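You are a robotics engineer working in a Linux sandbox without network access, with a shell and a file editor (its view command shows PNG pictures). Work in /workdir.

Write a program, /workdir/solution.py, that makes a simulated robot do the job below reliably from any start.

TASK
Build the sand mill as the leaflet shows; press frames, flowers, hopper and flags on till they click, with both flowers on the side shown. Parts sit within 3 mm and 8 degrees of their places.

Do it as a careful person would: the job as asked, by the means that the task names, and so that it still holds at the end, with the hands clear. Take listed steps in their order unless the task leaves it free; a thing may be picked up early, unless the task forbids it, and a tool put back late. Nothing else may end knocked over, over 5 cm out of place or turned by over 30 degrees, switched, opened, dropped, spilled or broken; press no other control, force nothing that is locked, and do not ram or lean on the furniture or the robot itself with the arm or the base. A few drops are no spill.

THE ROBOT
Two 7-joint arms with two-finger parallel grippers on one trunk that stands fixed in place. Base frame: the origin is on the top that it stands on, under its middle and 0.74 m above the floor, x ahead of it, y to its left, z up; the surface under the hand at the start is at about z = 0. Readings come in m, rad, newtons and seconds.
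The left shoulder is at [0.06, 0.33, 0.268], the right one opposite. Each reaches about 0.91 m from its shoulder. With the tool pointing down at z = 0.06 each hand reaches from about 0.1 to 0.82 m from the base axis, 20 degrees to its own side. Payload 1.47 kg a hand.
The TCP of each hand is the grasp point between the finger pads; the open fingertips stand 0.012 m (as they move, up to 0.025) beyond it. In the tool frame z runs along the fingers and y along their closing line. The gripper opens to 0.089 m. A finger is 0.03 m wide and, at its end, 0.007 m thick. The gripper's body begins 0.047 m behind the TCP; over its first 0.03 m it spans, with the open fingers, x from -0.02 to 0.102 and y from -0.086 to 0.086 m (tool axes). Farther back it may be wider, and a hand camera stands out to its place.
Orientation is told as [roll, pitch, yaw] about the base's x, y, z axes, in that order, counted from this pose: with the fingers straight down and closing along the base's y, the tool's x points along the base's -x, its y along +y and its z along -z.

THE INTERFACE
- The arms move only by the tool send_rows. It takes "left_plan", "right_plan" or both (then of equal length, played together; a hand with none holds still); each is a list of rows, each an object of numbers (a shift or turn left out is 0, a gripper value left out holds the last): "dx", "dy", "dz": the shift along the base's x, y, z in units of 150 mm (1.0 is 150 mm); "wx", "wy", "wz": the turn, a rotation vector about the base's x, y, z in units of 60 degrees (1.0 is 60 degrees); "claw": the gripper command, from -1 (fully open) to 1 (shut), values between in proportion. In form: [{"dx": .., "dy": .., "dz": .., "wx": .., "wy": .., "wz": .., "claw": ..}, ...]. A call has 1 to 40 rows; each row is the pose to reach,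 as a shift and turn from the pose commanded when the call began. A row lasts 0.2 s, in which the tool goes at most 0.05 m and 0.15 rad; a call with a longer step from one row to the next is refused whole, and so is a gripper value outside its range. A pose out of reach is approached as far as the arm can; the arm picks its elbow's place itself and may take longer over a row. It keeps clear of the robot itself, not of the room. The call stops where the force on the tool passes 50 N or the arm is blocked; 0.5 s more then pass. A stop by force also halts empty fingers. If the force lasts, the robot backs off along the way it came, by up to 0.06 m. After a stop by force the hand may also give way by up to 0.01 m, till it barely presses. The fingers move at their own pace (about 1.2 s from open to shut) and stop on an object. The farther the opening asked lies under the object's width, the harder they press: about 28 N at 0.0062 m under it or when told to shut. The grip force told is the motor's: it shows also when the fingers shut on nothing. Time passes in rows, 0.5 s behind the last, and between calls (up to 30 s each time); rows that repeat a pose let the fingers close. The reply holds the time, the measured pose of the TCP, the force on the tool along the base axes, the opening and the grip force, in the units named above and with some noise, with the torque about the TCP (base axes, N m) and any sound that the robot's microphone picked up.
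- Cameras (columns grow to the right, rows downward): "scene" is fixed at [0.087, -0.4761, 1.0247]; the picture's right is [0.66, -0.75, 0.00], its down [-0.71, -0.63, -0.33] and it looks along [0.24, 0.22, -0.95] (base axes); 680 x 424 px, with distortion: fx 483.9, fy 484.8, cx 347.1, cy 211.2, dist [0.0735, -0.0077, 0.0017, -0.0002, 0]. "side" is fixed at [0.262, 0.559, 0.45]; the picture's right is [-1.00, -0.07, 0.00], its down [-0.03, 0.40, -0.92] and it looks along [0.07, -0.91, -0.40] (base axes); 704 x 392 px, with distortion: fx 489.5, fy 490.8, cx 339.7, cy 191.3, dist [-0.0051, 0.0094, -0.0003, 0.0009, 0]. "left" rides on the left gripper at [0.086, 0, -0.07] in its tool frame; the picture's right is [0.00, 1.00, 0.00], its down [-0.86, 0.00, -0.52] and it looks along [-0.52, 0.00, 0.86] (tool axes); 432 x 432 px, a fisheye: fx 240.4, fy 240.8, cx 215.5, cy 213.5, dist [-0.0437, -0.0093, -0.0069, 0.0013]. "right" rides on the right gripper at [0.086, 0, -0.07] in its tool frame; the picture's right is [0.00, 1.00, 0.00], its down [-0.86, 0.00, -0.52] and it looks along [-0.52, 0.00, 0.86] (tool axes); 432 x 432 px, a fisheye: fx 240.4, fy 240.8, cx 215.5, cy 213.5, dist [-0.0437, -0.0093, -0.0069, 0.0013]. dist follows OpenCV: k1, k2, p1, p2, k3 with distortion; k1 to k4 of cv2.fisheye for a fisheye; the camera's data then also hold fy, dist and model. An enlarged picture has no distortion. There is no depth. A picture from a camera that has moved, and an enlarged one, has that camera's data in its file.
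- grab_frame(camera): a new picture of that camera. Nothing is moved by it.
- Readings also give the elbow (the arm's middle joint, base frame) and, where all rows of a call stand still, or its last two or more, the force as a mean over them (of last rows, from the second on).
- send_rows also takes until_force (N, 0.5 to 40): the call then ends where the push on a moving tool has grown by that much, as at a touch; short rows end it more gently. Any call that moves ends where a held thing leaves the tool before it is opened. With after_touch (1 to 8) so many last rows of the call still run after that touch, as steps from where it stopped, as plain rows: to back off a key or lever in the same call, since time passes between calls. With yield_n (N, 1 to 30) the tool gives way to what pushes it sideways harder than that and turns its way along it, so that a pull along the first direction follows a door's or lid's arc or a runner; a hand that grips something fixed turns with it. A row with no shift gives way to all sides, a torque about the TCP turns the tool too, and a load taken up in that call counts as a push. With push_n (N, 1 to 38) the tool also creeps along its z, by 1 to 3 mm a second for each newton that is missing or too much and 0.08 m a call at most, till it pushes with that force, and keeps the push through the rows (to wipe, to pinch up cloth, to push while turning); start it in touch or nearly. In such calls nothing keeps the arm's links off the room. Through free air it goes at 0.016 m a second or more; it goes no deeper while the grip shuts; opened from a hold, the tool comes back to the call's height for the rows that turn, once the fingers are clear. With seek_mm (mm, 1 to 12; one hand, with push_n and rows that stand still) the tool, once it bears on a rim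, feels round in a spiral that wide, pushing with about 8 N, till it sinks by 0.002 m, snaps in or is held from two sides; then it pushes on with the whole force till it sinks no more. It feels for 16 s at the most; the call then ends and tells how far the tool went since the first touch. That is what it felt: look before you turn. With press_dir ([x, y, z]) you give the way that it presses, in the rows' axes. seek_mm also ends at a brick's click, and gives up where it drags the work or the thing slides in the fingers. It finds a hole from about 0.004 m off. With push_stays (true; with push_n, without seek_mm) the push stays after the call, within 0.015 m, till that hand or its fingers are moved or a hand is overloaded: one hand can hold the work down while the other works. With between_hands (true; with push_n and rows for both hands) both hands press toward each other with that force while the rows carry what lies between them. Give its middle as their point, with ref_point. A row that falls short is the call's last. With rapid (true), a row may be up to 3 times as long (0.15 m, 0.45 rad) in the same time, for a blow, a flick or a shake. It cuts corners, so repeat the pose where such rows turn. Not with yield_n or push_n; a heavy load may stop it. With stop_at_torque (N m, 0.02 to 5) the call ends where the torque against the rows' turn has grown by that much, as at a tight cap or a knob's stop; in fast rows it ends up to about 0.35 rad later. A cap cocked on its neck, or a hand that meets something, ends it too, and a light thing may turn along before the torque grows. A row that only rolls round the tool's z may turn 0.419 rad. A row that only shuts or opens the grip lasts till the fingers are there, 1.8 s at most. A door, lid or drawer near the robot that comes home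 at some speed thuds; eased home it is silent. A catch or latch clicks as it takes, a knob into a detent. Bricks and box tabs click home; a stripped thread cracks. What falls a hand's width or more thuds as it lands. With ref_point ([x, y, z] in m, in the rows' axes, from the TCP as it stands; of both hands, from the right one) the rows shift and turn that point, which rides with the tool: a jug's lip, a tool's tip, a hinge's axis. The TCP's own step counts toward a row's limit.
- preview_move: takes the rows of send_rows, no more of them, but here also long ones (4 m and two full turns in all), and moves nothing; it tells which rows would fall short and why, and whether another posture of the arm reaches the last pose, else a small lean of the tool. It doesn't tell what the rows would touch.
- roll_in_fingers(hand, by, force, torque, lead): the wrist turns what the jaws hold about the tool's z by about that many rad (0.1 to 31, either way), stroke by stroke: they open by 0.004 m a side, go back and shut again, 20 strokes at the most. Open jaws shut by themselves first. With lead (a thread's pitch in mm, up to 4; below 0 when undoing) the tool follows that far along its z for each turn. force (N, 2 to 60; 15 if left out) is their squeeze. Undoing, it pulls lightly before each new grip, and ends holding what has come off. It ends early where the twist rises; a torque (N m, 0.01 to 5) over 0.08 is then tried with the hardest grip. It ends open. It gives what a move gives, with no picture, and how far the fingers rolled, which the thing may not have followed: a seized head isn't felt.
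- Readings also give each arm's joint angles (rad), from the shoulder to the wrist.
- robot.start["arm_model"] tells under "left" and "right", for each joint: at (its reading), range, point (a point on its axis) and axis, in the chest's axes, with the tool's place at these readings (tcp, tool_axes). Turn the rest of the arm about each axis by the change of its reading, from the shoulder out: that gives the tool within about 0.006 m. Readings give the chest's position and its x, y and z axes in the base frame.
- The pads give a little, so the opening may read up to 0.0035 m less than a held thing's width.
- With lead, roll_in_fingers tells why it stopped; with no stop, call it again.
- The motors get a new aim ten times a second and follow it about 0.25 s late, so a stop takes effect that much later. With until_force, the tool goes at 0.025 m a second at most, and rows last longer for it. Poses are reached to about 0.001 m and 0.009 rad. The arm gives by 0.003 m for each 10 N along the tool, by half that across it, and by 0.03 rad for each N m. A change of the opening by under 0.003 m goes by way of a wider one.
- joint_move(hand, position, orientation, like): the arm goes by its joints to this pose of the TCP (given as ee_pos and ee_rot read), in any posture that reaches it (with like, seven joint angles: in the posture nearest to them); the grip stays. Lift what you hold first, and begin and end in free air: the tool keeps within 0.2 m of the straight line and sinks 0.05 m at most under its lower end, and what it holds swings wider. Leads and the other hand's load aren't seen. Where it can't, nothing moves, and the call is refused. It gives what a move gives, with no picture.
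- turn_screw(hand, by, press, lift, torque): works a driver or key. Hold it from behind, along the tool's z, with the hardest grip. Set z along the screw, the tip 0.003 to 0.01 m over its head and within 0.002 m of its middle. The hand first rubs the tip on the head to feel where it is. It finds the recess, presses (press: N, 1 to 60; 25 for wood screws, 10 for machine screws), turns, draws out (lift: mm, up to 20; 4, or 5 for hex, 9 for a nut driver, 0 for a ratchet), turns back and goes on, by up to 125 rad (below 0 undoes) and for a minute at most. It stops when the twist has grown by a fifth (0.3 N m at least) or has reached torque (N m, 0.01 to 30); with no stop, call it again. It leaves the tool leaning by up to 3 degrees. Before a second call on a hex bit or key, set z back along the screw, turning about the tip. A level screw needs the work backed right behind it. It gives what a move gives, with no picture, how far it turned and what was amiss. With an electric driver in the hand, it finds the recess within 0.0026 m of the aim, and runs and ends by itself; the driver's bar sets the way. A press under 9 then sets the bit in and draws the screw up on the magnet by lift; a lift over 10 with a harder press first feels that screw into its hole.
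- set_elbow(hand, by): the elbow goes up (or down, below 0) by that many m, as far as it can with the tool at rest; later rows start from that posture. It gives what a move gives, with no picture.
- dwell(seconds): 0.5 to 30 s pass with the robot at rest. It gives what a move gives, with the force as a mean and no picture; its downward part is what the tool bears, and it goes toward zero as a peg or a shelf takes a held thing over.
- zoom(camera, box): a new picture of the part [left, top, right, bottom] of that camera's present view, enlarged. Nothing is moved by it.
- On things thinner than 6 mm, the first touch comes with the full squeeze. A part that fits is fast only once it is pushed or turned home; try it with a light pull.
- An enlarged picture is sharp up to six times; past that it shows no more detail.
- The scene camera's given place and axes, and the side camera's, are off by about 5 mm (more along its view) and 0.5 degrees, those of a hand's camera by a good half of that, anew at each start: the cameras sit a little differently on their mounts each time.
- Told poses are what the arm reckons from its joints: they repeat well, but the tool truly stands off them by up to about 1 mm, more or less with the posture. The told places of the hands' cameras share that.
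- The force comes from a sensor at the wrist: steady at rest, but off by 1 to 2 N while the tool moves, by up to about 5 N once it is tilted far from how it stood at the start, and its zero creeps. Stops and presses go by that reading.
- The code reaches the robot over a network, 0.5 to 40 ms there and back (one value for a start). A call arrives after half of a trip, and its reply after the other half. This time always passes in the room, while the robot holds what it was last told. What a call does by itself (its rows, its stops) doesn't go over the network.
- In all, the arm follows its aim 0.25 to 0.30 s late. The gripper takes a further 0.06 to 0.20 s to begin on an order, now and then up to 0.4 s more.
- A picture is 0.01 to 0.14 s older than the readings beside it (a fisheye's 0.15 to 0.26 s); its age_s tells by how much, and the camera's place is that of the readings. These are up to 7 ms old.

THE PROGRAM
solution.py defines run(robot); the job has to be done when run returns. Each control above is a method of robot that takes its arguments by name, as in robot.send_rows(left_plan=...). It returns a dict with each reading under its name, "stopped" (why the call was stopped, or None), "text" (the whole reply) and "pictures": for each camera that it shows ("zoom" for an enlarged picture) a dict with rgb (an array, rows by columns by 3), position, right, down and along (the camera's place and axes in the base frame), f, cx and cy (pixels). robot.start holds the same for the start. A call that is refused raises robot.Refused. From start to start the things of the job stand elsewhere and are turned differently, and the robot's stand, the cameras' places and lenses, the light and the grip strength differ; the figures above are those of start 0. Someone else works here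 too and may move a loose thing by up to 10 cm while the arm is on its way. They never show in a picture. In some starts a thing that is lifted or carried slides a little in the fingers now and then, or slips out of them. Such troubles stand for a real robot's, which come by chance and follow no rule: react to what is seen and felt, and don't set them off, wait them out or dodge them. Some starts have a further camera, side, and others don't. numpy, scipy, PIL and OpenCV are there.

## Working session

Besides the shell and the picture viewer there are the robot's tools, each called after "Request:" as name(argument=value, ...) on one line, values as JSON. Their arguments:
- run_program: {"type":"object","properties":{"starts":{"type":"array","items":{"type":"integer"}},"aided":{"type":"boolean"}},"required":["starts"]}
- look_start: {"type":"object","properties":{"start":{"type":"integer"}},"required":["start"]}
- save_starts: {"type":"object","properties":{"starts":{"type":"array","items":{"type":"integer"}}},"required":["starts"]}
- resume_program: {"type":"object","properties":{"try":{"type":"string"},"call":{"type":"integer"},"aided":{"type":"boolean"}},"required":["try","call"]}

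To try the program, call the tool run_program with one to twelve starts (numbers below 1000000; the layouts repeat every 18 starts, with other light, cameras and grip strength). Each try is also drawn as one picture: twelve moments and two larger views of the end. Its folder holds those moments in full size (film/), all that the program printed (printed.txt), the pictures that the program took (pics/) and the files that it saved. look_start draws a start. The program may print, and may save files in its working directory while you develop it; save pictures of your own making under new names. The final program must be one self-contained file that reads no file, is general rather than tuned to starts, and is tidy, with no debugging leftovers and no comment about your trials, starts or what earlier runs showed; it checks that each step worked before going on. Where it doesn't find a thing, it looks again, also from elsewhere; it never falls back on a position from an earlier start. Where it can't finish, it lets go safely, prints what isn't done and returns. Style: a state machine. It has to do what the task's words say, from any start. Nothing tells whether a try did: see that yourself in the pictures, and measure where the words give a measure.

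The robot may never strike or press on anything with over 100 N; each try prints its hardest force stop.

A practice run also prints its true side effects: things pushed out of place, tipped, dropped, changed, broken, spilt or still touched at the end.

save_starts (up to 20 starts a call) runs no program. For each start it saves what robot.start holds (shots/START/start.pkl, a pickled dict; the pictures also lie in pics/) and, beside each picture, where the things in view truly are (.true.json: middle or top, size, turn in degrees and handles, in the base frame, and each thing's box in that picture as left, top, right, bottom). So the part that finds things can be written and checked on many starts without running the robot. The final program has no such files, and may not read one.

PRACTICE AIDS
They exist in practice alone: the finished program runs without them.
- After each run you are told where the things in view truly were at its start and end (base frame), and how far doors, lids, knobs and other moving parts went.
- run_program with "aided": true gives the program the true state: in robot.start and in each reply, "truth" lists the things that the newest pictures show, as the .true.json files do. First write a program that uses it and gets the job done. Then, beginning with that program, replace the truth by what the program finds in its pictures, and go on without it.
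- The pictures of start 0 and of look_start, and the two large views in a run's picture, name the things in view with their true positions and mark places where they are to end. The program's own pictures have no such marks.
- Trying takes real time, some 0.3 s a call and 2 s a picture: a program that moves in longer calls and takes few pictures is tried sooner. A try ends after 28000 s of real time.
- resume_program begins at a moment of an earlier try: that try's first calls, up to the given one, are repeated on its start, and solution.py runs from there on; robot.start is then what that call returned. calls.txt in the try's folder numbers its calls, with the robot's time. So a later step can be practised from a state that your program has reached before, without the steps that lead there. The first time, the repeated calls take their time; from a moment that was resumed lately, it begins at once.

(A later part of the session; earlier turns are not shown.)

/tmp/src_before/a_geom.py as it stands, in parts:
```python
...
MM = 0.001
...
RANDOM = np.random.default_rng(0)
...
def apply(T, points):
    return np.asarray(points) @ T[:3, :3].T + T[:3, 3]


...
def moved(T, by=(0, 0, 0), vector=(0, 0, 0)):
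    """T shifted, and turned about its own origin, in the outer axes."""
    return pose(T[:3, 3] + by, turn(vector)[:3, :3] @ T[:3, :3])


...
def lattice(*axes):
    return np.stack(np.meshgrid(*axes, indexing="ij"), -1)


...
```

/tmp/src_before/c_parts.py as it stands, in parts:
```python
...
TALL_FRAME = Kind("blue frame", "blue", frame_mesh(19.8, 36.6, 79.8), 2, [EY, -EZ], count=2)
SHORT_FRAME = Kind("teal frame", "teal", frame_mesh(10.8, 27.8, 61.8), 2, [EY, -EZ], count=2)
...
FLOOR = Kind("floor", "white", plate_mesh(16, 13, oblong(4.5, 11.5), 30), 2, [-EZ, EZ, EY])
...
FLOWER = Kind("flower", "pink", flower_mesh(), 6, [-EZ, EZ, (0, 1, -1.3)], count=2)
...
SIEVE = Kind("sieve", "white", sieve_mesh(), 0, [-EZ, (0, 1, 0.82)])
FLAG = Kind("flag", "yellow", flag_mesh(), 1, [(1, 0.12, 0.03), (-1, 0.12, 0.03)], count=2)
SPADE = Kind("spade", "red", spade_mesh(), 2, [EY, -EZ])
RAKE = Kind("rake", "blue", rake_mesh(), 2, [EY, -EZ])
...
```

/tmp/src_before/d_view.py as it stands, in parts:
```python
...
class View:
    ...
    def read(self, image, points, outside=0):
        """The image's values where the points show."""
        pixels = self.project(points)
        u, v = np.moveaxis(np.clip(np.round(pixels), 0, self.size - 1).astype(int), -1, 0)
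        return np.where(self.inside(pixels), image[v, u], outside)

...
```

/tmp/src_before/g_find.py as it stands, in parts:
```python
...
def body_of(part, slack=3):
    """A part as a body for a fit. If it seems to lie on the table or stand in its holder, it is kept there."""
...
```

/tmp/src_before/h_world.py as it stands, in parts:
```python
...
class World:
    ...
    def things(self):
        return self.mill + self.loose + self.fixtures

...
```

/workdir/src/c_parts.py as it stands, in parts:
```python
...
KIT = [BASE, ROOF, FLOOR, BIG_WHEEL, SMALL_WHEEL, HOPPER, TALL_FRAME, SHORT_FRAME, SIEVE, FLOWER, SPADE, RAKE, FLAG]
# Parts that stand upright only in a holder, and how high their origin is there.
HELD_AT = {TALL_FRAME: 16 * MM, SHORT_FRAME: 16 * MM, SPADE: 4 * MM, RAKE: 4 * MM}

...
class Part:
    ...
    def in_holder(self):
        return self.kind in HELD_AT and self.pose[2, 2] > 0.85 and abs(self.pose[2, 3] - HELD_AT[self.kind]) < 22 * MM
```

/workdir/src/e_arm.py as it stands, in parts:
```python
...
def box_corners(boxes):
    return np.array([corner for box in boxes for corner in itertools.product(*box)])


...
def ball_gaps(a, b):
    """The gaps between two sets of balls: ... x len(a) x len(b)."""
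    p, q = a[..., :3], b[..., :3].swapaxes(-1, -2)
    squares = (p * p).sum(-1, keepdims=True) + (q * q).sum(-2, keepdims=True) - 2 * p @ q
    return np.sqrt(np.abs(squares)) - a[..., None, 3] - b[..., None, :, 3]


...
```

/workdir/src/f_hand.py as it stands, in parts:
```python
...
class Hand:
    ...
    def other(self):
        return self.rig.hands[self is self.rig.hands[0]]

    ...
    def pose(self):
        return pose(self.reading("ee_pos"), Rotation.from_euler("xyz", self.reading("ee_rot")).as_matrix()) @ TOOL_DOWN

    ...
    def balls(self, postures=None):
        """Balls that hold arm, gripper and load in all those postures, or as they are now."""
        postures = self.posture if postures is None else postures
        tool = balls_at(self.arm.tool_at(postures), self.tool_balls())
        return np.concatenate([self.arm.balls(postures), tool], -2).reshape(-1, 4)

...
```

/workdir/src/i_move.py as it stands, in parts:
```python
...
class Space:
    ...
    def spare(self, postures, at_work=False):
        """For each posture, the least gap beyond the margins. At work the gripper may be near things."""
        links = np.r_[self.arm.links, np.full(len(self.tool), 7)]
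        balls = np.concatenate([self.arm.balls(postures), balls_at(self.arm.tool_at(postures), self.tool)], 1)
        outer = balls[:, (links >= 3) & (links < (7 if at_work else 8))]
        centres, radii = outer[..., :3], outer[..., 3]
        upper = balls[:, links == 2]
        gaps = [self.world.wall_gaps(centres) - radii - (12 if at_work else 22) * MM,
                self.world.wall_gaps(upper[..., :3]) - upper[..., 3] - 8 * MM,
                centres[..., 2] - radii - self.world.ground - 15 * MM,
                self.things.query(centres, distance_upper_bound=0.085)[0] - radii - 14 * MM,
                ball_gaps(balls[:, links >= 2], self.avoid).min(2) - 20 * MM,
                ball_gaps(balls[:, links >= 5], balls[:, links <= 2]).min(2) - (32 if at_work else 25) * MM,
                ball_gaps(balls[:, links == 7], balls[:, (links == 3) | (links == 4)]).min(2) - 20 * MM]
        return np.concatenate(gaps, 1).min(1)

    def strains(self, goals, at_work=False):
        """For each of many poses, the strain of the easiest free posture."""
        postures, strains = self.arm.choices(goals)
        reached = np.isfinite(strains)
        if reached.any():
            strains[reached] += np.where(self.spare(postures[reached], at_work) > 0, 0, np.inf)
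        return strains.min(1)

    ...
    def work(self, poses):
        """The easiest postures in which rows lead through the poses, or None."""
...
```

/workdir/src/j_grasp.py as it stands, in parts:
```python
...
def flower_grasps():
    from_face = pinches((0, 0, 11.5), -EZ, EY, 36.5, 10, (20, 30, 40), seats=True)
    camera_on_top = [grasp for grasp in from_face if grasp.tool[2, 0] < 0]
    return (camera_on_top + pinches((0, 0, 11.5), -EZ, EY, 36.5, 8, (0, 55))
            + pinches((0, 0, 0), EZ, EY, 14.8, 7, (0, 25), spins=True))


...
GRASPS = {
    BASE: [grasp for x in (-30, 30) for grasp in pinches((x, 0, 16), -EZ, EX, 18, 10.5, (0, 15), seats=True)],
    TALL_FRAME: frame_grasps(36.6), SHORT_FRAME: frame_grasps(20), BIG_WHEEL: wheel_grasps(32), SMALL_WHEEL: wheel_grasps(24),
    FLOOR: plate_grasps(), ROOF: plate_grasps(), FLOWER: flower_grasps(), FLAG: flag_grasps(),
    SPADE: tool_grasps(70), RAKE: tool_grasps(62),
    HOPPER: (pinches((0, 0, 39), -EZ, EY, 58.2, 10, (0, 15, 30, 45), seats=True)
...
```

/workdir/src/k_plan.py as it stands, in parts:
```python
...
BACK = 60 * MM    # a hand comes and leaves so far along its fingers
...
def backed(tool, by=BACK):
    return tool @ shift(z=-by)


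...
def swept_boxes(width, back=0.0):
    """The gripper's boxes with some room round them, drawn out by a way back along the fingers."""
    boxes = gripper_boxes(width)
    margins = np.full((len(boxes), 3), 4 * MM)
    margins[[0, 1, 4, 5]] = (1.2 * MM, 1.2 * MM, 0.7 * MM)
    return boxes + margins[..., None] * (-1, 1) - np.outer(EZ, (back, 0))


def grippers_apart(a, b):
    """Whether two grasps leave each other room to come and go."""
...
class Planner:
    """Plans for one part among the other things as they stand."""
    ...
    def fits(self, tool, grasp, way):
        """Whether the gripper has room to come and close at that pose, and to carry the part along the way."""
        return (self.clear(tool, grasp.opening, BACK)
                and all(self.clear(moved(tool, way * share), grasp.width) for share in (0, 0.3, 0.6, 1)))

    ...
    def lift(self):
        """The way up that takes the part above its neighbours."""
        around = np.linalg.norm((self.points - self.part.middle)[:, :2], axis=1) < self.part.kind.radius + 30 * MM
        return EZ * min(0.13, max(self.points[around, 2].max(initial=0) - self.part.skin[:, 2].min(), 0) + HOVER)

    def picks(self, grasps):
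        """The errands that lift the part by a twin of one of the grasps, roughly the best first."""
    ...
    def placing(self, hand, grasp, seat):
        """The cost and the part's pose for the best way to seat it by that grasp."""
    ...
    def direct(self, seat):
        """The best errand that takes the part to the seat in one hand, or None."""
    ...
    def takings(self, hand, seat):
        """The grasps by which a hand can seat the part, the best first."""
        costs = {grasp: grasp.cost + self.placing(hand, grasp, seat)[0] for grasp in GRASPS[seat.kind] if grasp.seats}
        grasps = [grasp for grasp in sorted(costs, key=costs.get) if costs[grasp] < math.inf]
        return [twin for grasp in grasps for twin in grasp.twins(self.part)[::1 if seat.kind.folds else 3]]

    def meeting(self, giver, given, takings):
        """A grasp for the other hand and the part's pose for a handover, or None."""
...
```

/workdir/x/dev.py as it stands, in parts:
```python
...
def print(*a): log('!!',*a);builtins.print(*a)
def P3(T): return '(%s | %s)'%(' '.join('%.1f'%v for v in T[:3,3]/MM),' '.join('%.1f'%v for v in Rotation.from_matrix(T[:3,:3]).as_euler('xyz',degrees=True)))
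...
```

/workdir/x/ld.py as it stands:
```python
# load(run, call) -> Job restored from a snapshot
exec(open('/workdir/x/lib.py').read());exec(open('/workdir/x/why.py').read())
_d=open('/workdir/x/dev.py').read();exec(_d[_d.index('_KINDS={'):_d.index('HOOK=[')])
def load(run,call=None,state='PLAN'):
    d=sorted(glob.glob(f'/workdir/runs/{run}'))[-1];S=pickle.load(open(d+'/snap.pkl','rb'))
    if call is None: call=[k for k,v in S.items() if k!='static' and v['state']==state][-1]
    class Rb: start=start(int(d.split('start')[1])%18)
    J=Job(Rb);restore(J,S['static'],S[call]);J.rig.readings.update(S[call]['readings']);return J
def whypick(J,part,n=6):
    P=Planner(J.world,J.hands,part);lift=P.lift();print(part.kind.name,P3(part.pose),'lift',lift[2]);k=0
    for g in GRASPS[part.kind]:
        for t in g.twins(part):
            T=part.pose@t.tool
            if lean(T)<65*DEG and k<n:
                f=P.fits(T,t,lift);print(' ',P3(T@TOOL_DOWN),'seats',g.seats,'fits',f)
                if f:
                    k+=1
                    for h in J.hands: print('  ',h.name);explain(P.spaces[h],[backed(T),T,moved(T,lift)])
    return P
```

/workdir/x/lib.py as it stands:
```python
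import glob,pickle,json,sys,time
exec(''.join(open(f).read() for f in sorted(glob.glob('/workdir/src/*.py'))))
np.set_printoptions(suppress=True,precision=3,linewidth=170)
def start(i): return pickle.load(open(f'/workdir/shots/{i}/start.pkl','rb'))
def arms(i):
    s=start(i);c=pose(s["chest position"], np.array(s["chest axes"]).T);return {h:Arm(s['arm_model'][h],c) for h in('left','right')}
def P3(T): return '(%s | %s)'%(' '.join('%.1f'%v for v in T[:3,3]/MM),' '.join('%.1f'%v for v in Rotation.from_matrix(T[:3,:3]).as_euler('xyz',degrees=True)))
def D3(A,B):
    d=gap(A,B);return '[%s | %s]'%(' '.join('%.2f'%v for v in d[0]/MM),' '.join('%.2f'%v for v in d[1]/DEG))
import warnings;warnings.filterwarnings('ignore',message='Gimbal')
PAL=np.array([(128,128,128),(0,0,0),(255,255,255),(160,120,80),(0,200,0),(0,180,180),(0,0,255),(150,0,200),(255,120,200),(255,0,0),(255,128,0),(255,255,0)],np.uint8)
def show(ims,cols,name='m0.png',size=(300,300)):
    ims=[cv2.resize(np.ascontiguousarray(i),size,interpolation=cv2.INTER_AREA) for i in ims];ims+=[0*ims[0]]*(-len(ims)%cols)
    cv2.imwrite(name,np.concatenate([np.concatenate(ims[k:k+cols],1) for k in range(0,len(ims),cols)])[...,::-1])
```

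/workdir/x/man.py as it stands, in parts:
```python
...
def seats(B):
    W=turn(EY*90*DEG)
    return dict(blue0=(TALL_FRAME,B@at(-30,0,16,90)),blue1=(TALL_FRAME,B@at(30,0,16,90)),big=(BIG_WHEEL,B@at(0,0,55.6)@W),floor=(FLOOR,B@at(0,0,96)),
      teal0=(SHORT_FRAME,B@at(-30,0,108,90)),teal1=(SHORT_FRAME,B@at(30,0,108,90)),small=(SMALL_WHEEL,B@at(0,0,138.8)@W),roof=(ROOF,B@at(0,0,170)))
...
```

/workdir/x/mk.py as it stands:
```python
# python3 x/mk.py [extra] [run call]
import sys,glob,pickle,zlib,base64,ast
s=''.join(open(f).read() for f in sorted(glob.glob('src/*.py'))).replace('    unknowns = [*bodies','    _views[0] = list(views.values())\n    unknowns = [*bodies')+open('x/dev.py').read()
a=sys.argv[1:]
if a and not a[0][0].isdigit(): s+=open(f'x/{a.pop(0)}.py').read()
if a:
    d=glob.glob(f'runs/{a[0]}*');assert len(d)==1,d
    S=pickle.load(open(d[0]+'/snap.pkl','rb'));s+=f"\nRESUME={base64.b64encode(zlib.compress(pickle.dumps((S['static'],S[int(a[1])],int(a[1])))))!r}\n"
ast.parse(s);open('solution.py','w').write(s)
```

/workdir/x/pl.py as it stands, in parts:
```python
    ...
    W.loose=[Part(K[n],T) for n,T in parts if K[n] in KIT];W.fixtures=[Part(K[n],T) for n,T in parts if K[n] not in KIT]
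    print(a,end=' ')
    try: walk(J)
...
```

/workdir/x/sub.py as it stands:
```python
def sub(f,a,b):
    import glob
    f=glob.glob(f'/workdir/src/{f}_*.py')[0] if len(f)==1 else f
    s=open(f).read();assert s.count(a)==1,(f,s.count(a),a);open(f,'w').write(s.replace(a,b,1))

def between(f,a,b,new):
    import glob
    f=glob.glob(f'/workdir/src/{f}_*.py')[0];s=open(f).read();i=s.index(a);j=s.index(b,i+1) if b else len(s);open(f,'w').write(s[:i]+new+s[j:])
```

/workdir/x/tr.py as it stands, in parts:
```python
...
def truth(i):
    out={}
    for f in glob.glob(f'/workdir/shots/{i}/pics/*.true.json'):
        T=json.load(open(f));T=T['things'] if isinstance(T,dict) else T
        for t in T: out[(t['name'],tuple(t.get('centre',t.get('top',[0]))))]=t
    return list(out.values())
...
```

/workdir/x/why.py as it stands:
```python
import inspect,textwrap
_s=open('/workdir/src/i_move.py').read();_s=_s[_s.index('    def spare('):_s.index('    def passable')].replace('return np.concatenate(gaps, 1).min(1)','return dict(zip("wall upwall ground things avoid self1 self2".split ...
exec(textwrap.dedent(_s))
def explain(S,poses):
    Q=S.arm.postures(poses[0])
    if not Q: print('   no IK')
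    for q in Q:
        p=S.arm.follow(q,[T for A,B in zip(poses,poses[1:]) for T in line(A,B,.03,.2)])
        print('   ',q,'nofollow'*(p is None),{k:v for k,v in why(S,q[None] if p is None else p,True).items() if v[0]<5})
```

View /workdir/m0.png

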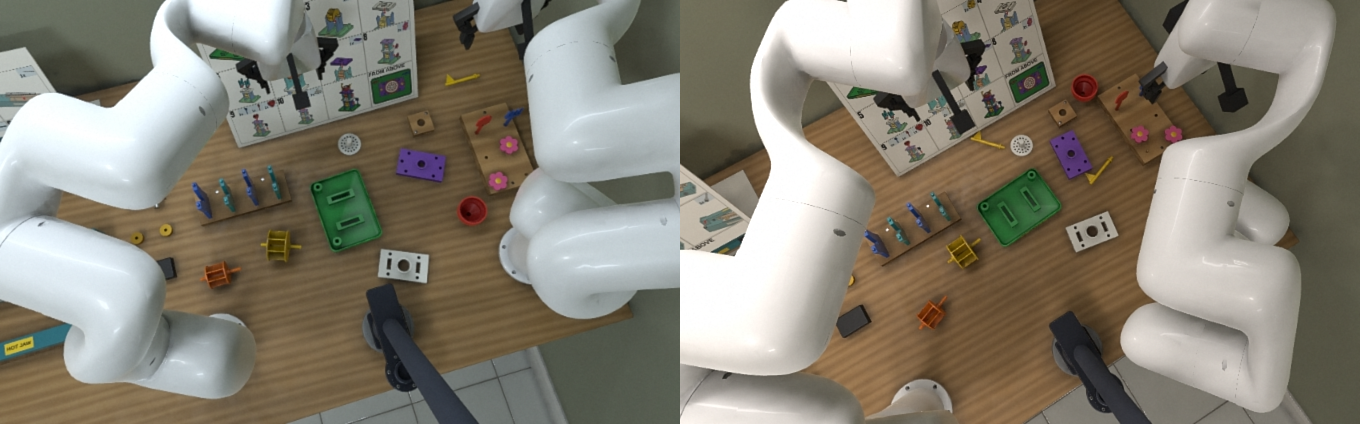

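```bash
cd /workdir && export OMP_NUM_THREADS=1 && cat x/tr.py; cat > /tmp/a.py <<'EOF'
exec(open('/workdir/x/tr.py').read())
for i in (11,):
    for t in truth(i): print(t)
EOF
python3 /tmp/a.py | cut -c1-220
```

```text
import json,glob
def truth(i):
    out={}
    for f in glob.glob(f'/workdir/shots/{i}/pics/*.true.json'):
        T=json.load(open(f));T=T['things'] if isinstance(T,dict) else T
        for t in T: out[(t['name'],tuple(t.get('centre',t.get('top',[0]))))]=t
    return list(out.values())
if __name__=='__main__':
  short={'green mill base':'B','orange mill wheel':'ow','yellow mill wheel':'yw','purple mill roof':'roof','white mill floor':'fl','white sieve':'sv','yellow flag':'flag','pink flower':'flw','red toy spade':'sp'}
  for i in range(18):
    print(i,' '.join('%s(%d,%d|%d)'%(short[t['name']],t['centre'][0]*1000,t['centre'][1]*1000,t['yaw']) for t in sorted(truth(i),key=lambda t:t['name']) if t['name'] in short))
  print(sorted({t['name'] for i in range(18) for t in truth(i)}))
0 B(350,-245|-89) ow(269,58|180) flw(326,-595|-84) flw(270,-613|-90) roof(382,-444|57) sp(390,-562|-90) fl(265,-455|-90) sv(208,-321|-178) flag(209,-373|18) flag(307,-336|-8) yw(153,-165|173)
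1 B(303,-41|179) ow(260,306|-160) flw(341,-340|-70) flw(273,-369|-101) roof(367,-206|-84) sp(390,-312|-90) fl(267,-201|-83) sv(431,52|-86) flag(214,-200|-35) flag(179,-65|-32) yw(189,115|164)
2 B(257,12|3) ow(195,294|180) flw(220,-312|-90) flw(290,-362|-78) roof(308,-175|-117) sp(340,-312|-90) fl(108,-70|-113) sv(401,-39|-159) flag(157,-413|-8) flag(487,-331|18) yw(215,161|160)
3 B(271,-31|-91) ow(268,274|-174) flw(283,-338|-113) flw(220,-378|-90) roof(316,-231|-2) sp(340,-312|-90) fl(121,-71|-16) sv(144,262|-162) flag(250,-216|-20) flag(314,-150|-98) yw(114,97|-177)
4 B(248,-269|-93) ow(139,-59|-152) flw(295,-567|-97) flw(270,-628|-90) roof(374,-465|-94) sp(390,-562|-90) fl(206,-432|-53) sv(456,-233|-13) flag(479,-553|-63) flag(185,-578|156) yw(261,-121|170)
5 B(244,-53|-96) ow(207,263|179) flw(329,-316|-91) flw(270,-378|-90) roof(349,-215|68) sp(390,-312|-90) fl(422,-47|60) sv(408,75|53) flag(162,-279|-40) flag(465,-133|37) yw(245,138|-176)
6 B(263,-118|-180) ow(214,150|-155) flw(286,-423|-91) flw(269,-478|-88) roof(355,-303|-91) sp(390,-412|-90) fl(188,-308|-146) sv(425,-94|-1) flag(208,-501|6) flag(508,-533|-76) yw(183,15|-143)
7 B(261,-46|164) ow(247,295|-174) flw(241,-318|-96) flw(234,-378|-88) roof(282,-207|-88) sp(340,-312|-90) fl(98,-198|172) sv(475,337|-63) flag(355,-194|-39) flag(407,-433|-137) yw(198,133|-153)
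8 B(360,-91|-142) ow(251,262|157) flw(285,-368|-85) flw(270,-428|-90) roof(149,-26|5) sp(390,-362|-90) fl(297,-266|-93) sv(503,184|-96) flag(159,-237|-164) flag(232,-383|-37) yw(282,66|-175)
9 B(349,-57|-96) ow(174,197|-168) flw(288,-372|-91) flw(270,-428|-90) roof(325,-236|12) sp(390,-362|-90) fl(78,-189|-90) sv(212,-10|157) flag(240,-385|176) flag(446,-272|160) yw(268,91|-174)
10 B(168,18|-3) ow(175,320|175) flw(195,-319|-92) flw(170,-378|-90) roof(316,-105|117) sp(290,-312|-90) fl(95,-129|95) sv(306,6|-138) flag(355,-452|-85) flag(90,-201|-135) yw(197,138|179)
11 B(315,-55|-87) ow(215,213|-160) flw(310,-366|-105) flw(270,-428|-90) roof(357,-218|-6) sp(390,-362|-90) fl(184,-161|-100) sv(436,-135|-66) flag(488,-81|-30) flag(300,-254|38) yw(291,95|-175)
12 B(390,-103|-113) ow(218,219|-164) flw(308,-367|-98) flw(270,-428|-90) roof(199,-130|162) sp(390,-362|-90) fl(209,-255|-131) sv(195,1|-4) flag(198,-461|92) flag(229,-194|84) yw(274,106|-168)
13 B(320,-357|-94) ow(187,-140|-170) flw(340,-664|-93) flw(270,-728|-90) roof(291,-567|-83) sp(390,-662|-90) fl(148,-475|156) sv(168,-380|22) flag(205,-652|100) flag(153,-719|101) yw(159,-251|176)
14 B(225,-44|-56) ow(244,307|171) flw(270,-317|-81) flw(220,-378|-90) roof(487,-303|70) sp(340,-312|-90) fl(-2,-116|21) sv(420,30|63) flag(515,-321|-105) flag(415,-208|-157) yw(155,144|-152)
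15 B(263,-97|-18) ow(146,174|-165) flw(283,-369|-88) flw(270,-428|-90) roof(518,-417|-98) sp(390,-362|-90) fl(301,-250|-78) sv(454,-129|63) flag(284,-241|-30) flag(193,-367|-130) yw(217,52|174)
16 B(306,-65|-70) ow(213,244|-150) flw(270,-362|-90) flw(324,-413|-85) roof(356,-246|-83) sp(390,-362|-90) fl(179,-265|-18) sv(458,-42|-76) flag(276,-218|169) flag(363,-305|113) yw(224,114|-172)
17 B(292,-51|-88) ow(169,230|-175) flw(220,-362|-90) flw(287,-417|-64) roof(319,-253|-92) sp(340,-362|-90) fl(167,-230|-84) sv(126,-62|-16) flag(412,-125|-164) flag(259,-198|-53) yw(155,107|160)
['blue toy rake', 'green mill base', 'orange mill wheel', 'pink flower', 'purple mill roof', 'red toy spade', 'short teal frame', 'tall blue frame', 'white mill floor', 'white sieve', 'yellow flag', 'yellow mill wheel']
{'name': 'green mill base', 'centre': [0.315, -0.055, 0.014], 'size': [0.16, 0.115, 0.028], 'yaw': -87.0, 'tilt': 0, 'foot_top_z': [0.0, 0.028], 'box': [127, 20, 241, 93]}
{'name': 'white mill floor', 'centre': [0.184, -0.161, 0.008], 'size': [0.1, 0.058, 0.016], 'yaw': -100.0, 'tilt': 0, 'foot_top_z': [0.0, 0.016], 'box': [89, -20, 165, 28]}
{'name': 'purple mill roof', 'centre': [0.357, -0.218, 0.008], 'size': [0.1, 0.058, 0.016], 'yaw': -6.0, 'tilt': 0, 'foot_top_z': [0.0, 0.016], 'box': [73, 55, 126, 120]}
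{'name': 'yellow mill wheel', 'centre': [0.291, 0.095, 0.031], 'size': [0.064, 0.062, 0.083], 'yaw': -175.0, 'tilt': 90, 'foot_top_z': [-0.007, 0.069], 'box': [255, 19, 314, 64]}
{'name': 'orange mill wheel', 'centre': [0.215, 0.213, 0.023], 'size': [0.048, 0.047, 0.083], 'yaw': -160.0, 'tilt': 90, 'foot_top_z': [-0.005, 0.052], 'box': [312, -1, 371, 45]}
{'name': 'red toy spade', 'centre': [0.39, -0.362, 0.053], 'size': [0.03, 0.008, 0.098], 'yaw': -90.0, 'tilt': 0, 'foot_top_z': [0.004, 0.102], 'box': [14, 117, 43, 132]}
{'name': 'blue toy rake', 'centre': [0.39, -0.428, 0.048], 'size': [0.032, 0.008, 0.088], 'yaw': -90.0, 'tilt': 0, 'foot_top_z': [0.004, 0.092], 'box': [-1, 124, 24, 139]}
{'name': 'white sieve', 'centre': [0.436, -0.135, 0.014], 'size': [0.05, 0.049, 0.028], 'yaw': -66.0, 'tilt': 0, 'foot_top_z': [0.0, 0.028], 'box': [129, 108, 160, 137]}
{'name': 'tall blue frame', 'centre': [0.395, 0.24, 0.055], 'size': [0.008, 0.056, 0.097], 'yaw': -90.0, 'tilt': 0, 'foot_top_z': [0.006, 0.103], 'box': [344, 93, 387, 139]}
{'name': 'short teal frame', 'centre': [0.395, 0.19, 0.046], 'size': [0.008, 0.056, 0.079], 'yaw': -90.0, 'tilt': 0, 'foot_top_z': [0.006, 0.085], 'box': [321, 89, 358, 130]}
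{'name': 'tall blue frame', 'centre': [0.395, 0.14, 0.055], 'size': [0.008, 0.056, 0.097], 'yaw': -90.0, 'tilt': 0, 'foot_top_z': [0.006, 0.103], 'box': [297, 84, 335, 128]}
{'name': 'short teal frame', 'centre': [0.395, 0.09, 0.046], 'size': [0.008, 0.056, 0.079], 'yaw': -90.0, 'tilt': 0, 'foot_top_z': [0.006, 0.085], 'box': [271, 81, 296, 122]}
{'name': 'pink flower', 'centre': [0.31, -0.366, 0.03], 'size': [0.04, 0.037, 0.015], 'yaw': -105.0, 'tilt': 0, 'foot_top_z': [0.022, 0.037], 'box': [23, 71, 46, 99]}
{'name': 'yellow flag', 'centre': [0.488, -0.081, 0.004], 'size': [0.011, 0.032, 0.081], 'yaw': -30.0, 'tilt': 92, 'foot_top_z': [-0.005, 0.012], 'box': [163, 127, 197, 164]}
{'name': 'pink flower', 'centre': [0.27, -0.428, 0.03], 'size': [0.04, 0.037, 0.015], 'yaw': -90.0, 'tilt': 0, 'foot_top_z': [0.022, 0.037], 'box': [7, 64, 29, 92]}
{'name': 'yellow flag', 'centre': [0.3, -0.254, 0.004], 'size': [0.011, 0.032, 0.081], 'yaw': 38.0, 'tilt': 92, 'foot_top_z': [-0.005, 0.012], 'box': [65, 46, 103, 73]}
```

```bash
cd /workdir && export OMP_NUM_THREADS=1 && cat > /tmp/e.py <<'EOF'
exec(open('x/sub.py').read())
sub('c','''# Parts that stand upright only in a holder, and how high their origin is there.
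HELD_AT = {TALL_FRAME: 16 * MM, SHORT_FRAME: 16 * MM, SPADE: 4 * MM, RAKE: 4 * MM}''','''# Parts that stand upright in or on a holder, and how high their origin is there.
HELD_AT = {TALL_FRAME: 16 * MM, SHORT_FRAME: 16 * MM, SPADE: 4 * MM, RAKE: 4 * MM, FLOWER: 22 * MM}''')
sub('c','''        return self.kind in HELD_AT and self.pose[2, 2] > 0.85 and abs(self.pose[2, 3] - HELD_AT[self.kind]) < 22 * MM''',
'''        return self.pose[2, 2] > 0.85 and abs(self.pose[2, 3] - HELD_AT.get(self.kind, math.inf)) < 0.42 * self.kind.radius''')
sub('j','EY, 36.5, 10, (20, 30, 40)','EY, 36.5, 9.3, (20, 30, 40)')
sub('i','''self.avoid).min(2) - 20 * MM,''','''self.avoid).min(2) - (10 if at_work else 20) * MM,''')
sub('x/pl.py',"    print(a,end=' ')","    for p in W.loose: p.pose=body_of(p).pose\n    print(a,end=' ')")
EOF
python3 /tmp/e.py && python3 x/mk.py && (timeout 120 python3 x/pl.py 033_start11 > /tmp/p1.txt 2>&1 & timeout 120 python3 x/pl.py 033_start2 > /tmp/p2.txt 2>&1; wait); cat /tmp/p1.txt /tmp/p2.txt
```

```text
033_start11 site (314.9 -54.2 0.0 | 0.0 -0.0 -87.0) base (314.9 -54.2 0.0 | 0.0 -0.0 -87.0) 2s
  blue:l(0°,0.1,3s)  blue:l(0°,0.2,1s)  yellow:r(15°,0.4,0s)  floor:l(0°,0.1,3s)  teal:l(0°,0.1,3s)  teal:r(0°,0.2,1s)  orange:r(0°,0.2,0s)  roof:l(0°,0.1,3s)  flower:r(19°,5.1,3s)  flower:r(40°,5.8,1s)  rake:r(14°,1.5,2s)  spade:r(24°,2.3,1s)  hopper:r(0°,0.0,9s)  flag:l>ASIDE(1°,0.4,74s)033_start2 site (300.0 11.4 0.0 | 0.0 0.0 -90.0) base (257.2 11.4 0.0 | -0.0 -0.0 3.2) 3s
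  base:r(0°,0.1,1s)  blue:l(0°,0.1,3s)  blue:l(0°,0.2,1s)  yellow:r(0°,0.1,1s)  FAIL no way was found to fetch the floor
```

```bash
cd /workdir && export OMP_NUM_THREADS=1 && cat > /tmp/a.py <<'EOF'
exec(open('/workdir/x/ld.py').read())
J=load('033_start2');W=J.world
part=[p for p in W.loose if p.kind is FLOOR][0];seat=W.seats[4];print([s.filled for s in W.seats])
P=Planner(J.world,J.hands,part);lift=P.lift()
for g in GRASPS[FLOOR][:10]:
    print(P3(g.tool),[P.placing(h,g,seat)[0] for h in J.hands])
for g,e in itertools.islice(P.picks(GRASPS[FLOOR]),5): print(P3(g.tool),e.hand.name,e.cost)
T=part.pose@GRASPS[FLOOR][0].tool
explain(P.spaces[J.hands[0]],[backed(T),T]);explain(P.spaces[J.hands[0]],[T,moved(T,lift)])
EOF
timeout 100 python3 /tmp/a.py | cut -c1-200 | head -40
cat > /tmp/b.py <<'EOF'
exec(open('/workdir/x/ld.py').read())
J=load('033_start11');W=J.world
W.loose=[p for p in W.loose if p.kind in(FLAG,SIEVE)]
for s in W.seats[:14]: s.filled=True
seat=W.seats[14]
for part in W.loose[1:]:
    t=time.time();P=Planner(J.world,J.hands,part);print(P3(part.pose))
    tk={h:P.takings(h.other,seat) for h in J.hands};print([len(v) for v in tk.values()],time.time()-t)
    for g,e in itertools.islice(P.picks(GRASPS[FLAG]),6):
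        print(P3(g.tool),e.hand.name,'%.1f'%e.cost,[int(grippers_apart(e.grasp,x)) for x in tk[e.hand]],'%.1f'%(time.time()-t))
    m=P.meeting(e.hand,e.grasp,tk[e.hand]);print(m and P3(m[1]),time.time()-t)
EOF
timeout 100 python3 /tmp/b.py | cut -c1-200 | head -40
```

```text
[True, True, True, True, False, False, False, False, False, False, False, False, False, False, False, False, False]
(-10.6 0.0 26.8 | 180.0 30.0 180.0) [np.float64(1.668027998453505), np.float64(1.6645675208806516)]
(-10.6 0.0 26.8 | 180.0 -30.0 0.0) [np.float64(2.030017285814423), np.float64(2.0428294906215196)]
(-5.5 0.0 25.5 | 180.0 15.0 180.0) [np.float64(0.8665584228018067), np.float64(0.8628499567735275)]
(-5.5 0.0 25.5 | 180.0 -15.0 0.0) [np.float64(0.9609350295790671), np.float64(0.9519498606360424)]
(0.0 0.0 22.6 | 180.0 0.0 180.0) [np.float64(0.051399967610957845), np.float64(0.04915515937201901)]
(0.0 0.0 22.6 | 180.0 0.0 0.0) [np.float64(0.051399967610957845), np.float64(0.04915515937201901)]
(5.5 0.0 25.5 | 180.0 -15.0 180.0) [np.float64(0.9609350295790671), np.float64(0.9519498606360428)]
(5.5 0.0 25.5 | 180.0 15.0 0.0) [np.float64(0.8665584228018072), np.float64(0.8628499567735267)]
(10.6 0.0 26.8 | 180.0 -30.0 180.0) [np.float64(2.030017285814426), np.float64(2.0428294906215196)]
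(10.6 0.0 26.8 | 180.0 30.0 0.0) [np.float64(1.6680279984535054), np.float64(1.6645675208806523)]
(-10.6 0.0 26.8 | 180.0 -30.0 0.0) left 1.6003503752976336
(10.6 0.0 26.8 | 180.0 30.0 0.0) left 0.9303715426457433
(10.6 0.0 26.8 | 180.0 -30.0 180.0) left 1.625374760113282
(-10.6 0.0 26.8 | 180.0 30.0 180.0) left 0.9410852659519334
(23.5 0.0 25.5 | 180.0 15.0 0.0) left 1.197605882518341
    [ 1.597  0.474  0.     1.847 -0.196  1.318 -0.289]  {'avoid': (4, 17)}
    [ 2.195  0.585 -0.689  1.849  0.131  1.308 -0.545]  {'avoid': (-6, 8)}
    [ 1.01   0.589  0.688  1.825 -0.502  1.42  -0.055]  {'avoid': (4, 17)}
    [ 1.57   0.498 -0.     1.987 -0.222  1.153 -0.272]  {}
    [ 2.203  0.622 -0.686  1.99   0.168  1.144 -0.571]  {'avoid': (-8, 8)}
    [ 0.952  0.625  0.685  1.96  -0.574  1.281 -0.009]  {}
(456.9 -92.8 6.9 | -109.1 -84.6 -30.1)
[10, 10] 0.555999755859375
(18.7 0.0 19.0 | 180.0 90.0 0.0) left 0.5 [1, 1, 1, 1, 1, 1, 1, 1, 1, 1] 0.8
(18.7 0.0 19.0 | 180.0 90.0 0.0) right 1.7 [1, 1, 1, 1, 1, 1, 1, 1, 1, 1] 0.8
(22.0 0.0 17.5 | 0.0 70.0 180.0) left 1.2 [1, 1, 1, 1, 1, 1, 1, 1, 1, 1] 0.9
(22.0 0.0 17.5 | 0.0 70.0 180.0) right 1.9 [1, 1, 1, 1, 1, 1, 1, 1, 1, 1] 1.0
(22.0 0.0 17.5 | 0.0 -70.0 0.0) left 1.3 [1, 1, 1, 1, 1, 1, 1, 1, 1, 1] 1.1
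(22.0 0.0 17.5 | 0.0 -70.0 0.0) right 1.7 [1, 1, 1, 1, 1, 1, 1, 1, 1, 1] 1.2
None 2.2772014141082764
(300.1 -285.8 6.5 | -113.8 -85.4 42.6)
[10, 10] 0.5723562240600586
(21.3 0.0 26.0 | 0.0 -90.0 0.0) left 1.6 [1, 1, 1, 1, 1, 1, 1, 1, 1, 1] 0.8
(21.3 0.0 26.0 | 0.0 -90.0 0.0) right 1.5 [1, 1, 1, 1, 1, 1, 1, 1, 1, 1] 0.9
(21.3 0.0 26.0 | 180.0 90.0 0.0) left 0.5 [1, 1, 1, 1, 1, 1, 1, 1, 1, 1] 0.9
(21.3 0.0 26.0 | 180.0 90.0 0.0) right 1.6 [1, 1, 1, 1, 1, 1, 1, 1, 1, 1] 1.0
(21.3 0.0 19.0 | 0.0 -90.0 0.0) left 1.9 [1, 1, 1, 1, 1, 1, 1, 1, 1, 1] 1.1
(21.3 0.0 19.0 | 0.0 -90.0 0.0) right 1.8 [1, 1, 1, 1, 1, 1, 1, 1, 1, 1] 1.2
None 2.462010383605957
```

```bash
cd /workdir && export OMP_NUM_THREADS=1 && cat > /tmp/a.py <<'EOF'
exec(open('/workdir/x/ld.py').read())
J=load('033_start2');W=J.world
part=[p for p in W.loose if p.kind is FLOOR][0];seat=W.seats[4]
print(Planner(J.world,J.hands,part).direct(seat) is not None)
part.pose=body_of(part).pose;print(P3(part.pose))
P=Planner(J.world,J.hands,part);print(P.direct(seat) is not None)
for g in GRASPS[FLOOR][:6]:
  T=part.pose@g.tool;print([apply(T,box_corners(swept_boxes(w)))[:,2].min()*1000 for w in(g.opening,g.width)],P.fits(T,g,P.lift()))
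EOF
timeout 100 python3 /tmp/a.py | cut -c1-200 | head -40
cat > /tmp/b.py <<'EOF'
exec(open('/workdir/x/ld.py').read())
J=load('033_start11');W=J.world
W.loose=[p for p in W.loose if p.kind in(FLAG,SIEVE)]
for s in W.seats[:14]: s.filled=True
seat=W.seats[14]
part=W.loose[1]
P=Planner(J.world,J.hands,part)
tk={h:P.takings(h.other,seat) for h in J.hands}
g,e=next(P.picks(GRASPS[FLAG]))
giver=e.hand;given=e.grasp;taker=giver.other
places = lattice((0.22, 0.3, 0.38), np.arange(-0.3, 0.25, 0.08), (0.14, 0.24, 0.36)).reshape(-1, 3)
room = P.spaces[giver].things.query(places)[0]
places = sorted(places[room > 0.11], key=lambda place: place[2] + abs(place[1]) + abs(place[0] - 0.3))[:20];print(np.array(places).round(2).tolist())
turns = np.array([pose(axes=R) for R in Rotation.random(600, RANDOM).as_matrix()])
for taken in tk[giver][:6]:
    grasps = {giver: given, taker: taken}
    ease = sum((turns @ grasp.tool)[:, :3, 2] @ (0.2, -0.7 * hand.arm.mirror, -0.7) for hand, grasp in grasps.items())
    poses = np.array([moved(axes, place) for place in places for axes in turns[np.argsort(-ease)[:3]]])
    c=[P.spaces[hand].strains(poses @ grasp.tool) for hand, grasp in grasps.items()]
    print(P3(taken.tool),[np.isfinite(x).sum() for x in c],np.isfinite(sum(c)).sum(),[h.arm.mirror for h in grasps],[(poses[0]@g.tool)[:3,2] for g in grasps.values()])
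    costs=sum(c)+4*poses[:,2,3]
    for T in poses[np.argsort(costs)[:min(3, np.isfinite(costs).sum())]]:
        giving, taking = T @ given.tool, T @ taken.tool
        paths = {giver: P.spaces[giver].work([giving, backed(giving, 1.5 * BACK)]),taker: P.spaces[taker].work([backed(taking, 1.5 * BACK), taking])}
        print('   ',P3(T),[p is not None and '%.3f'%P.spaces[h].spare(p).min() for h,p in paths.items()],all(p is not None for p in paths.values()) and ['%.3f'%ball_gaps(h.arm.balls(p), h.other.balls(paths[h.other])).min() for h,p in paths.items()])
EOF
timeout 100 python3 /tmp/b.py | cut -c1-300 | head -40
```

```text
True
(107.5 -69.7 0.0 | 0.0 -0.0 66.4)
True
[np.float64(3.0848728267709493), np.float64(-0.3062177463287463)] True
[np.float64(3.0848728267709493), np.float64(-0.3062177463287463)] True
[np.float64(3.936720127208134), np.float64(0.15445005690525176)] True
[np.float64(3.936720127208134), np.float64(0.15445005690525176)] True
[np.float64(4.615694146511723), np.float64(0.7000000337999724)] True
[np.float64(4.615694146511723), np.float64(0.7000000337999724)] True
[[0.22, 0.1, 0.14], [0.3, 0.18, 0.14], [0.3, 0.1, 0.24], [0.3, -0.22, 0.14], [0.3, 0.02, 0.36], [0.22, 0.18, 0.14], [0.38, 0.18, 0.14], [0.3, -0.06, 0.36], [0.22, 0.1, 0.24], [0.3, 0.18, 0.24], [0.38, 0.1, 0.24], [0.22, -0.22, 0.14], [0.3, -0.3, 0.14], [0.3, -0.22, 0.24], [0.22, 0.02, 0.36], [0.3, 0
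(0.0 0.0 75.7 | 180.0 0.0 90.0) [np.int64(46), np.int64(29)] 20 [np.float64(-1.0), np.float64(1.0)] [array([ 0.08 ,  0.533, -0.842]), array([ 0.451, -0.773, -0.446])]
    (300.0 100.0 240.0 | 23.3 -55.5 -77.5) ['0.027', False] False
    (220.0 100.0 240.0 | 23.3 -55.5 -77.5) ['0.031', False] False
    (220.0 -220.0 140.0 | 26.9 -60.0 -90.1) [False, '0.015'] False
(0.0 0.0 75.7 | 180.0 0.0 -90.0) [np.int64(46), np.int64(32)] 21 [np.float64(-1.0), np.float64(1.0)] [array([ 0.08 ,  0.533, -0.842]), array([ 0.451, -0.773, -0.446])]
    (220.0 -220.0 140.0 | 15.8 -63.7 -92.1) [False, '0.036'] False
    (300.0 100.0 240.0 | 23.3 -55.5 -77.5) ['0.027', False] False
    (220.0 100.0 240.0 | 23.3 -55.5 -77.5) ['0.031', False] False
(0.0 6.4 78.5 | 180.0 15.0 90.0) [np.int64(46), np.int64(19)] 10 [np.float64(-1.0), np.float64(1.0)] [array([-0.049,  0.597, -0.801]), array([ 0.317, -0.765, -0.561])]
    (220.0 -60.0 360.0 | 26.9 -60.0 -90.1) [False, False] False
    (300.0 -60.0 360.0 | 26.9 -60.0 -90.1) [False, False] False
    (220.0 -60.0 360.0 | 23.3 -55.5 -77.5) [False, '0.026'] False
(0.0 6.4 78.5 | 180.0 -15.0 -90.0) [np.int64(46), np.int64(22)] 12 [np.float64(-1.0), np.float64(1.0)] [array([-0.049,  0.597, -0.801]), array([ 0.317, -0.765, -0.561])]
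    (220.0 -220.0 140.0 | 15.8 -63.7 -92.1) [False, '0.016'] False
    (220.0 -220.0 140.0 | 26.9 -60.0 -90.1) [False, '0.035'] False
    (220.0 -60.0 360.0 | 26.9 -60.0 -90.1) [False, False] False
(0.0 -6.4 78.5 | 180.0 -15.0 90.0) [np.int64(37), np.int64(32)] 13 [np.float64(-1.0), np.float64(1.0)] [array([ 0.088,  0.835, -0.543]), array([ 0.024, -0.527, -0.849])]
    (220.0 100.0 140.0 | -13.6 -31.8 -90.1) ['0.003', False] False
    (220.0 100.0 140.0 | -12.2 -23.9 -94.7) ['0.002', '0.098'] ['-0.059', '-0.059']
    (220.0 180.0 140.0 | -12.2 -23.9 -94.7) ['0.028', False] False
(0.0 -6.4 78.5 | 180.0 15.0 -90.0) [np.int64(37), np.int64(32)] 13 [np.float64(-1.0), np.float64(1.0)] [array([ 0.088,  0.835, -0.543]), array([ 0.024, -0.527, -0.849])]
    (220.0 100.0 140.0 | -12.2 -23.9 -94.7) ['0.002', '0.077'] ['-0.059', '-0.059']
    (220.0 100.0 140.0 | -13.6 -31.8 -90.1) ['0.003', False] False
    (220.0 180.0 140.0 | -12.2 -23.9 -94.7) ['0.028', False] False
```

```bash
cd /workdir && export OMP_NUM_THREADS=1 && cat > /tmp/e.py <<'EOF'
exec(open('x/sub.py').read())
between('k','''        places = lattice((0.22, 0.3, 0.38)''','''            for T in poses[np.argsort(costs)''','''        places = lattice((0.26, 0.32, 0.38), np.arange(-0.16, 0.17, 0.04), (0.12, 0.2, 0.28, 0.37)).reshape(-1, 3)
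        places = places[self.spaces[giver].things.query(places)[0] > 0.1]
        turns = np.array([pose(axes=R) for R in Rotation.random(1000, RANDOM).as_matrix()])
        for taken in itertools.islice((grasp for grasp in takings if grippers_apart(given, grasp)), 4):
            grasps = {giver: given, taker: taken}
            ease = sum((turns @ grasp.tool)[:, :3, 2] @ (0, -hand.arm.mirror, -1) for hand, grasp in grasps.items())
            poses = np.array([moved(axes, RANDOM.choice(places)) for axes in turns[np.argsort(-ease)[:16]] for _ in range(3)])
            costs = 2 * poses[:, 2, 3] + sum(self.spaces[hand].strains(backed(poses @ grasp.tool, 1.5 * BACK))
                                             for hand, grasp in grasps.items())
''')
EOF
python3 /tmp/e.py; cat > /tmp/b.py <<'EOF'
exec(open('/workdir/x/ld.py').read())
J=load('033_start11');W=J.world
W.loose=[p for p in W.loose if p.kind in(FLAG,SIEVE)]
for s in W.seats[:14]: s.filled=True
seat=W.seats[14]
for part in W.loose[1:]:
    t=time.time();P=Planner(J.world,J.hands,part);print(P3(part.pose))
    tk={h:P.takings(h.other,seat) for h in J.hands}
    for g,e in itertools.islice(P.picks(GRASPS[FLAG]),6):
        t=time.time();m=P.meeting(e.hand,e.grasp,tk[e.hand]);print(e.hand.name,m and (P3(m[1]),P3(m[0].tool)),'%.1f'%(time.time()-t))
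EOF
timeout 100 python3 /tmp/b.py | cut -c1-200 | head -40
cat > /tmp/a.py <<'EOF'
exec(open('/workdir/x/ld.py').read())
S=pickle.load(open('runs/033_start2/snap.pkl','rb'));k=[k for k,v in S.items() if k!='static' and v['state']=='PLAN'][0]
J=load('033_start2',k);W=J.world
for p in W.loose: print(p.kind.name,P3(p.pose),P3(body_of(p).pose))
EOF
timeout 100 python3 /tmp/a.py | cut -c1-200 | head -40
```

```text
(456.9 -92.8 6.9 | -109.1 -84.6 -30.1)
left None 0.7
right None 0.6
left None 0.6
right None 0.6
left None 0.5
right None 0.5
(300.1 -285.8 6.5 | -113.8 -85.4 42.6)
left None 0.6
right None 0.5
left None 0.6
right None 0.7
left None 0.6
right None 0.6
base (257.2 11.4 0.1 | -0.1 0.0 3.2) (257.2 11.4 0.0 | -0.0 -0.0 3.2)
roof (307.4 -175.2 -1.2 | 0.2 -0.0 62.6) (307.4 -175.2 0.0 | 0.0 -0.0 62.6)
floor (107.5 -69.7 -0.8 | 0.0 -0.0 66.4) (107.5 -69.7 0.0 | 0.0 -0.0 66.4)
yellow wheel (217.2 166.0 31.8 | -90.0 3.0 160.1) (217.2 166.0 32.0 | -90.0 3.0 160.1)
orange wheel (195.5 298.5 21.8 | -89.9 -2.1 179.4) (195.5 298.5 24.0 | -90.0 -2.1 179.4)
hopper (173.1 -236.2 -0.2 | -0.0 -0.0 -11.1) (173.1 -236.2 0.0 | -0.0 -0.0 -11.1)
blue frame (345.3 290.1 15.7 | 1.0 -0.3 0.8) (345.1 289.4 16.0 | 0.0 0.0 0.8)
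blue frame (345.2 191.4 15.7 | 1.5 -0.1 -0.2) (345.1 190.4 16.0 | 0.0 0.0 -0.2)
teal frame (345.2 239.2 15.6 | 0.1 -0.0 -0.0) (345.2 239.2 16.0 | 0.0 -0.0 -0.0)
teal frame (345.3 139.6 15.8 | 0.2 0.1 -0.1) (345.3 139.5 16.0 | 0.0 0.0 -0.1)
sieve (401.0 -39.5 0.1 | -0.0 -0.1 20.8) (401.0 -39.5 0.0 | -0.0 -0.0 20.8)
flower (219.7 -312.1 21.6 | 0.1 -0.0 29.8) (219.7 -312.2 22.0 | 0.0 0.0 29.8)
flower (289.2 -362.3 21.9 | 0.2 -3.4 41.7) (288.9 -362.6 22.0 | 0.0 -0.0 41.7)
spade (339.6 -311.9 3.6 | -0.2 -0.6 89.5) (339.4 -312.4 4.0 | -0.0 -0.0 89.5)
rake (339.5 -378.4 3.9 | -1.3 -0.1 89.8) (338.5 -378.5 4.0 | -0.0 0.0 89.8)
flag (171.6 -441.1 6.8 | -160.7 87.7 -59.1) (171.6 -441.1 6.8 | -160.7 87.7 -59.1)
flag (477.5 -363.1 3.0 | -100.0 -86.2 9.6) (477.5 -363.1 3.0 | -100.0 -86.2 9.6)
```

```bash
cd /workdir && export OMP_NUM_THREADS=1 && cat > /tmp/b.py <<'EOF'
exec(open('/workdir/x/ld.py').read())
J=load('033_start11');W=J.world
W.loose=[p for p in W.loose if p.kind in(FLAG,SIEVE)]
for s in W.seats[:14]: s.filled=True
seat=W.seats[14]
part=W.loose[1]
P=Planner(J.world,J.hands,part)
tk={h:P.takings(h.other,seat) for h in J.hands}
g,e=next(P.picks(GRASPS[FLAG]))
giver=e.hand;given=e.grasp;taker=giver.other
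print([(h.name,h.arm.mirror) for h in J.hands])
places = lattice((0.26, 0.32, 0.38), np.arange(-0.16, 0.17, 0.04), (0.12, 0.2, 0.28, 0.37)).reshape(-1, 3)
places = places[P.spaces[giver].things.query(places)[0] > 0.1]
turns = np.array([pose(axes=R) for R in Rotation.random(1000, RANDOM).as_matrix()])
for taken in tk[giver][:2]:
    grasps = {giver: given, taker: taken}
    ease = sum((turns @ grasp.tool)[:, :3, 2] @ (0, -hand.arm.mirror, -1) for hand, grasp in grasps.items())
    poses = np.array([moved(axes, RANDOM.choice(places)) for axes in turns[np.argsort(-ease)[:16]] for _ in range(3)])
    c=[P.spaces[hand].strains(backed(poses @ grasp.tool,.09)) for hand, grasp in grasps.items()]
    print(P3(taken.tool),[np.isfinite(x).sum() for x in c],np.isfinite(sum(c)).sum(),[h.name for h in grasps],[(poses[0]@g.tool)[:3,2] for g in grasps.values()])
    costs=sum(c)+2*poses[:,2,3]
    for T in poses[np.argsort(costs)[:min(4, np.isfinite(costs).sum())]]:
        giving, taking = T @ given.tool, T @ taken.tool
        paths = {giver: P.spaces[giver].work([giving, backed(giving, 1.5 * BACK)]),taker: P.spaces[taker].work([backed(taking, 1.5 * BACK), taking])}
        print('   ',P3(T),[p is not None and '%.3f'%P.spaces[h].spare(p).min() for h,p in paths.items()])
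        if all(p is not None for p in paths.values()):
            for h,p in paths.items():
                G=ball_gaps(h.arm.balls(p), h.other.balls(paths[h.other]));print('      ',h.name,p[0],'%.3f'%G.min(),np.unravel_index(G.argmin(),G.shape),G.shape)
EOF
timeout 100 python3 /tmp/b.py | cut -c1-250 | head -40
```

```text
[('left', np.float64(-1.0)), ('right', np.float64(1.0))]
(0.0 0.0 75.7 | 180.0 0.0 90.0) [np.int64(23), np.int64(11)] 0 ['left', 'right'] [array([ 0.088,  0.835, -0.543]), array([-0.236, -0.512, -0.826])]
(0.0 0.0 75.7 | 180.0 0.0 -90.0) [np.int64(33), np.int64(4)] 0 ['left', 'right'] [array([ 0.088,  0.835, -0.543]), array([-0.236, -0.512, -0.826])]
```

```bash
cd /workdir && export OMP_NUM_THREADS=1 && sed -i 's/@ (0, -hand.arm.mirror, -1)/@ (0, hand.arm.mirror, -1)/' src/k_plan.py && cat > /tmp/b.py <<'EOF'
exec(open('/workdir/x/ld.py').read())
J=load('033_start11');W=J.world
W.loose=[p for p in W.loose if p.kind in(FLAG,SIEVE)]
for s in W.seats[:14]: s.filled=True
seat=W.seats[14]
for part in W.loose[1:]:
    t=time.time();P=Planner(J.world,J.hands,part);print(P3(part.pose))
    tk={h:P.takings(h.other,seat) for h in J.hands}
    for g,e in itertools.islice(P.picks(GRASPS[FLAG]),4):
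        t=time.time();m=P.meeting(e.hand,e.grasp,tk[e.hand]);print(e.hand.name,m and (P3(m[1]),P3(m[0].tool)),'%.1f'%(time.time()-t))
EOF
timeout 100 python3 /tmp/b.py | cut -c1-200 | head -40 &
timeout 100 python3 x/pl.py 033_start2; wait
```

```text
(456.9 -92.8 6.9 | -109.1 -84.6 -30.1)
left ('(320.0 160.0 200.0 | 43.9 -31.9 45.2)', '(0.0 0.0 75.7 | 180.0 0.0 90.0)') 0.2
right ('(320.0 160.0 200.0 | -26.8 -43.0 -49.8)', '(0.0 0.0 75.7 | 180.0 0.0 90.0)') 0.2
left ('(320.0 80.0 370.0 | 18.8 -42.7 58.4)', '(0.0 0.0 75.7 | 180.0 0.0 90.0)') 0.2
right ('(380.0 120.0 200.0 | -8.3 -41.4 -64.1)', '(0.0 0.0 75.7 | 180.0 0.0 90.0)') 0.2
(300.1 -285.8 6.5 | -113.8 -85.4 42.6)
left ('(320.0 160.0 200.0 | -17.7 -38.4 78.1)', '(0.0 0.0 75.7 | 180.0 0.0 90.0)') 0.2
right ('(260.0 120.0 200.0 | -19.7 -60.5 -88.0)', '(0.0 0.0 75.7 | 180.0 0.0 90.0)') 0.2
left ('(260.0 160.0 120.0 | -0.4 -46.9 79.6)', '(0.0 0.0 75.7 | 180.0 0.0 90.0)') 0.2
right ('(380.0 160.0 120.0 | -39.6 -27.0 -75.6)', '(0.0 0.0 75.7 | 180.0 0.0 90.0)') 0.2
033_start2 site (300.0 11.4 0.0 | 0.0 0.0 -90.0) base (257.2 11.4 0.0 | -0.0 -0.0 3.2) 3s
  base:r(0°,0.1,1s)  blue:l(0°,0.1,2s)  blue:l(0°,0.2,1s)  yellow:r(0°,0.1,0s)  FAIL no way was found to fetch the floor
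```

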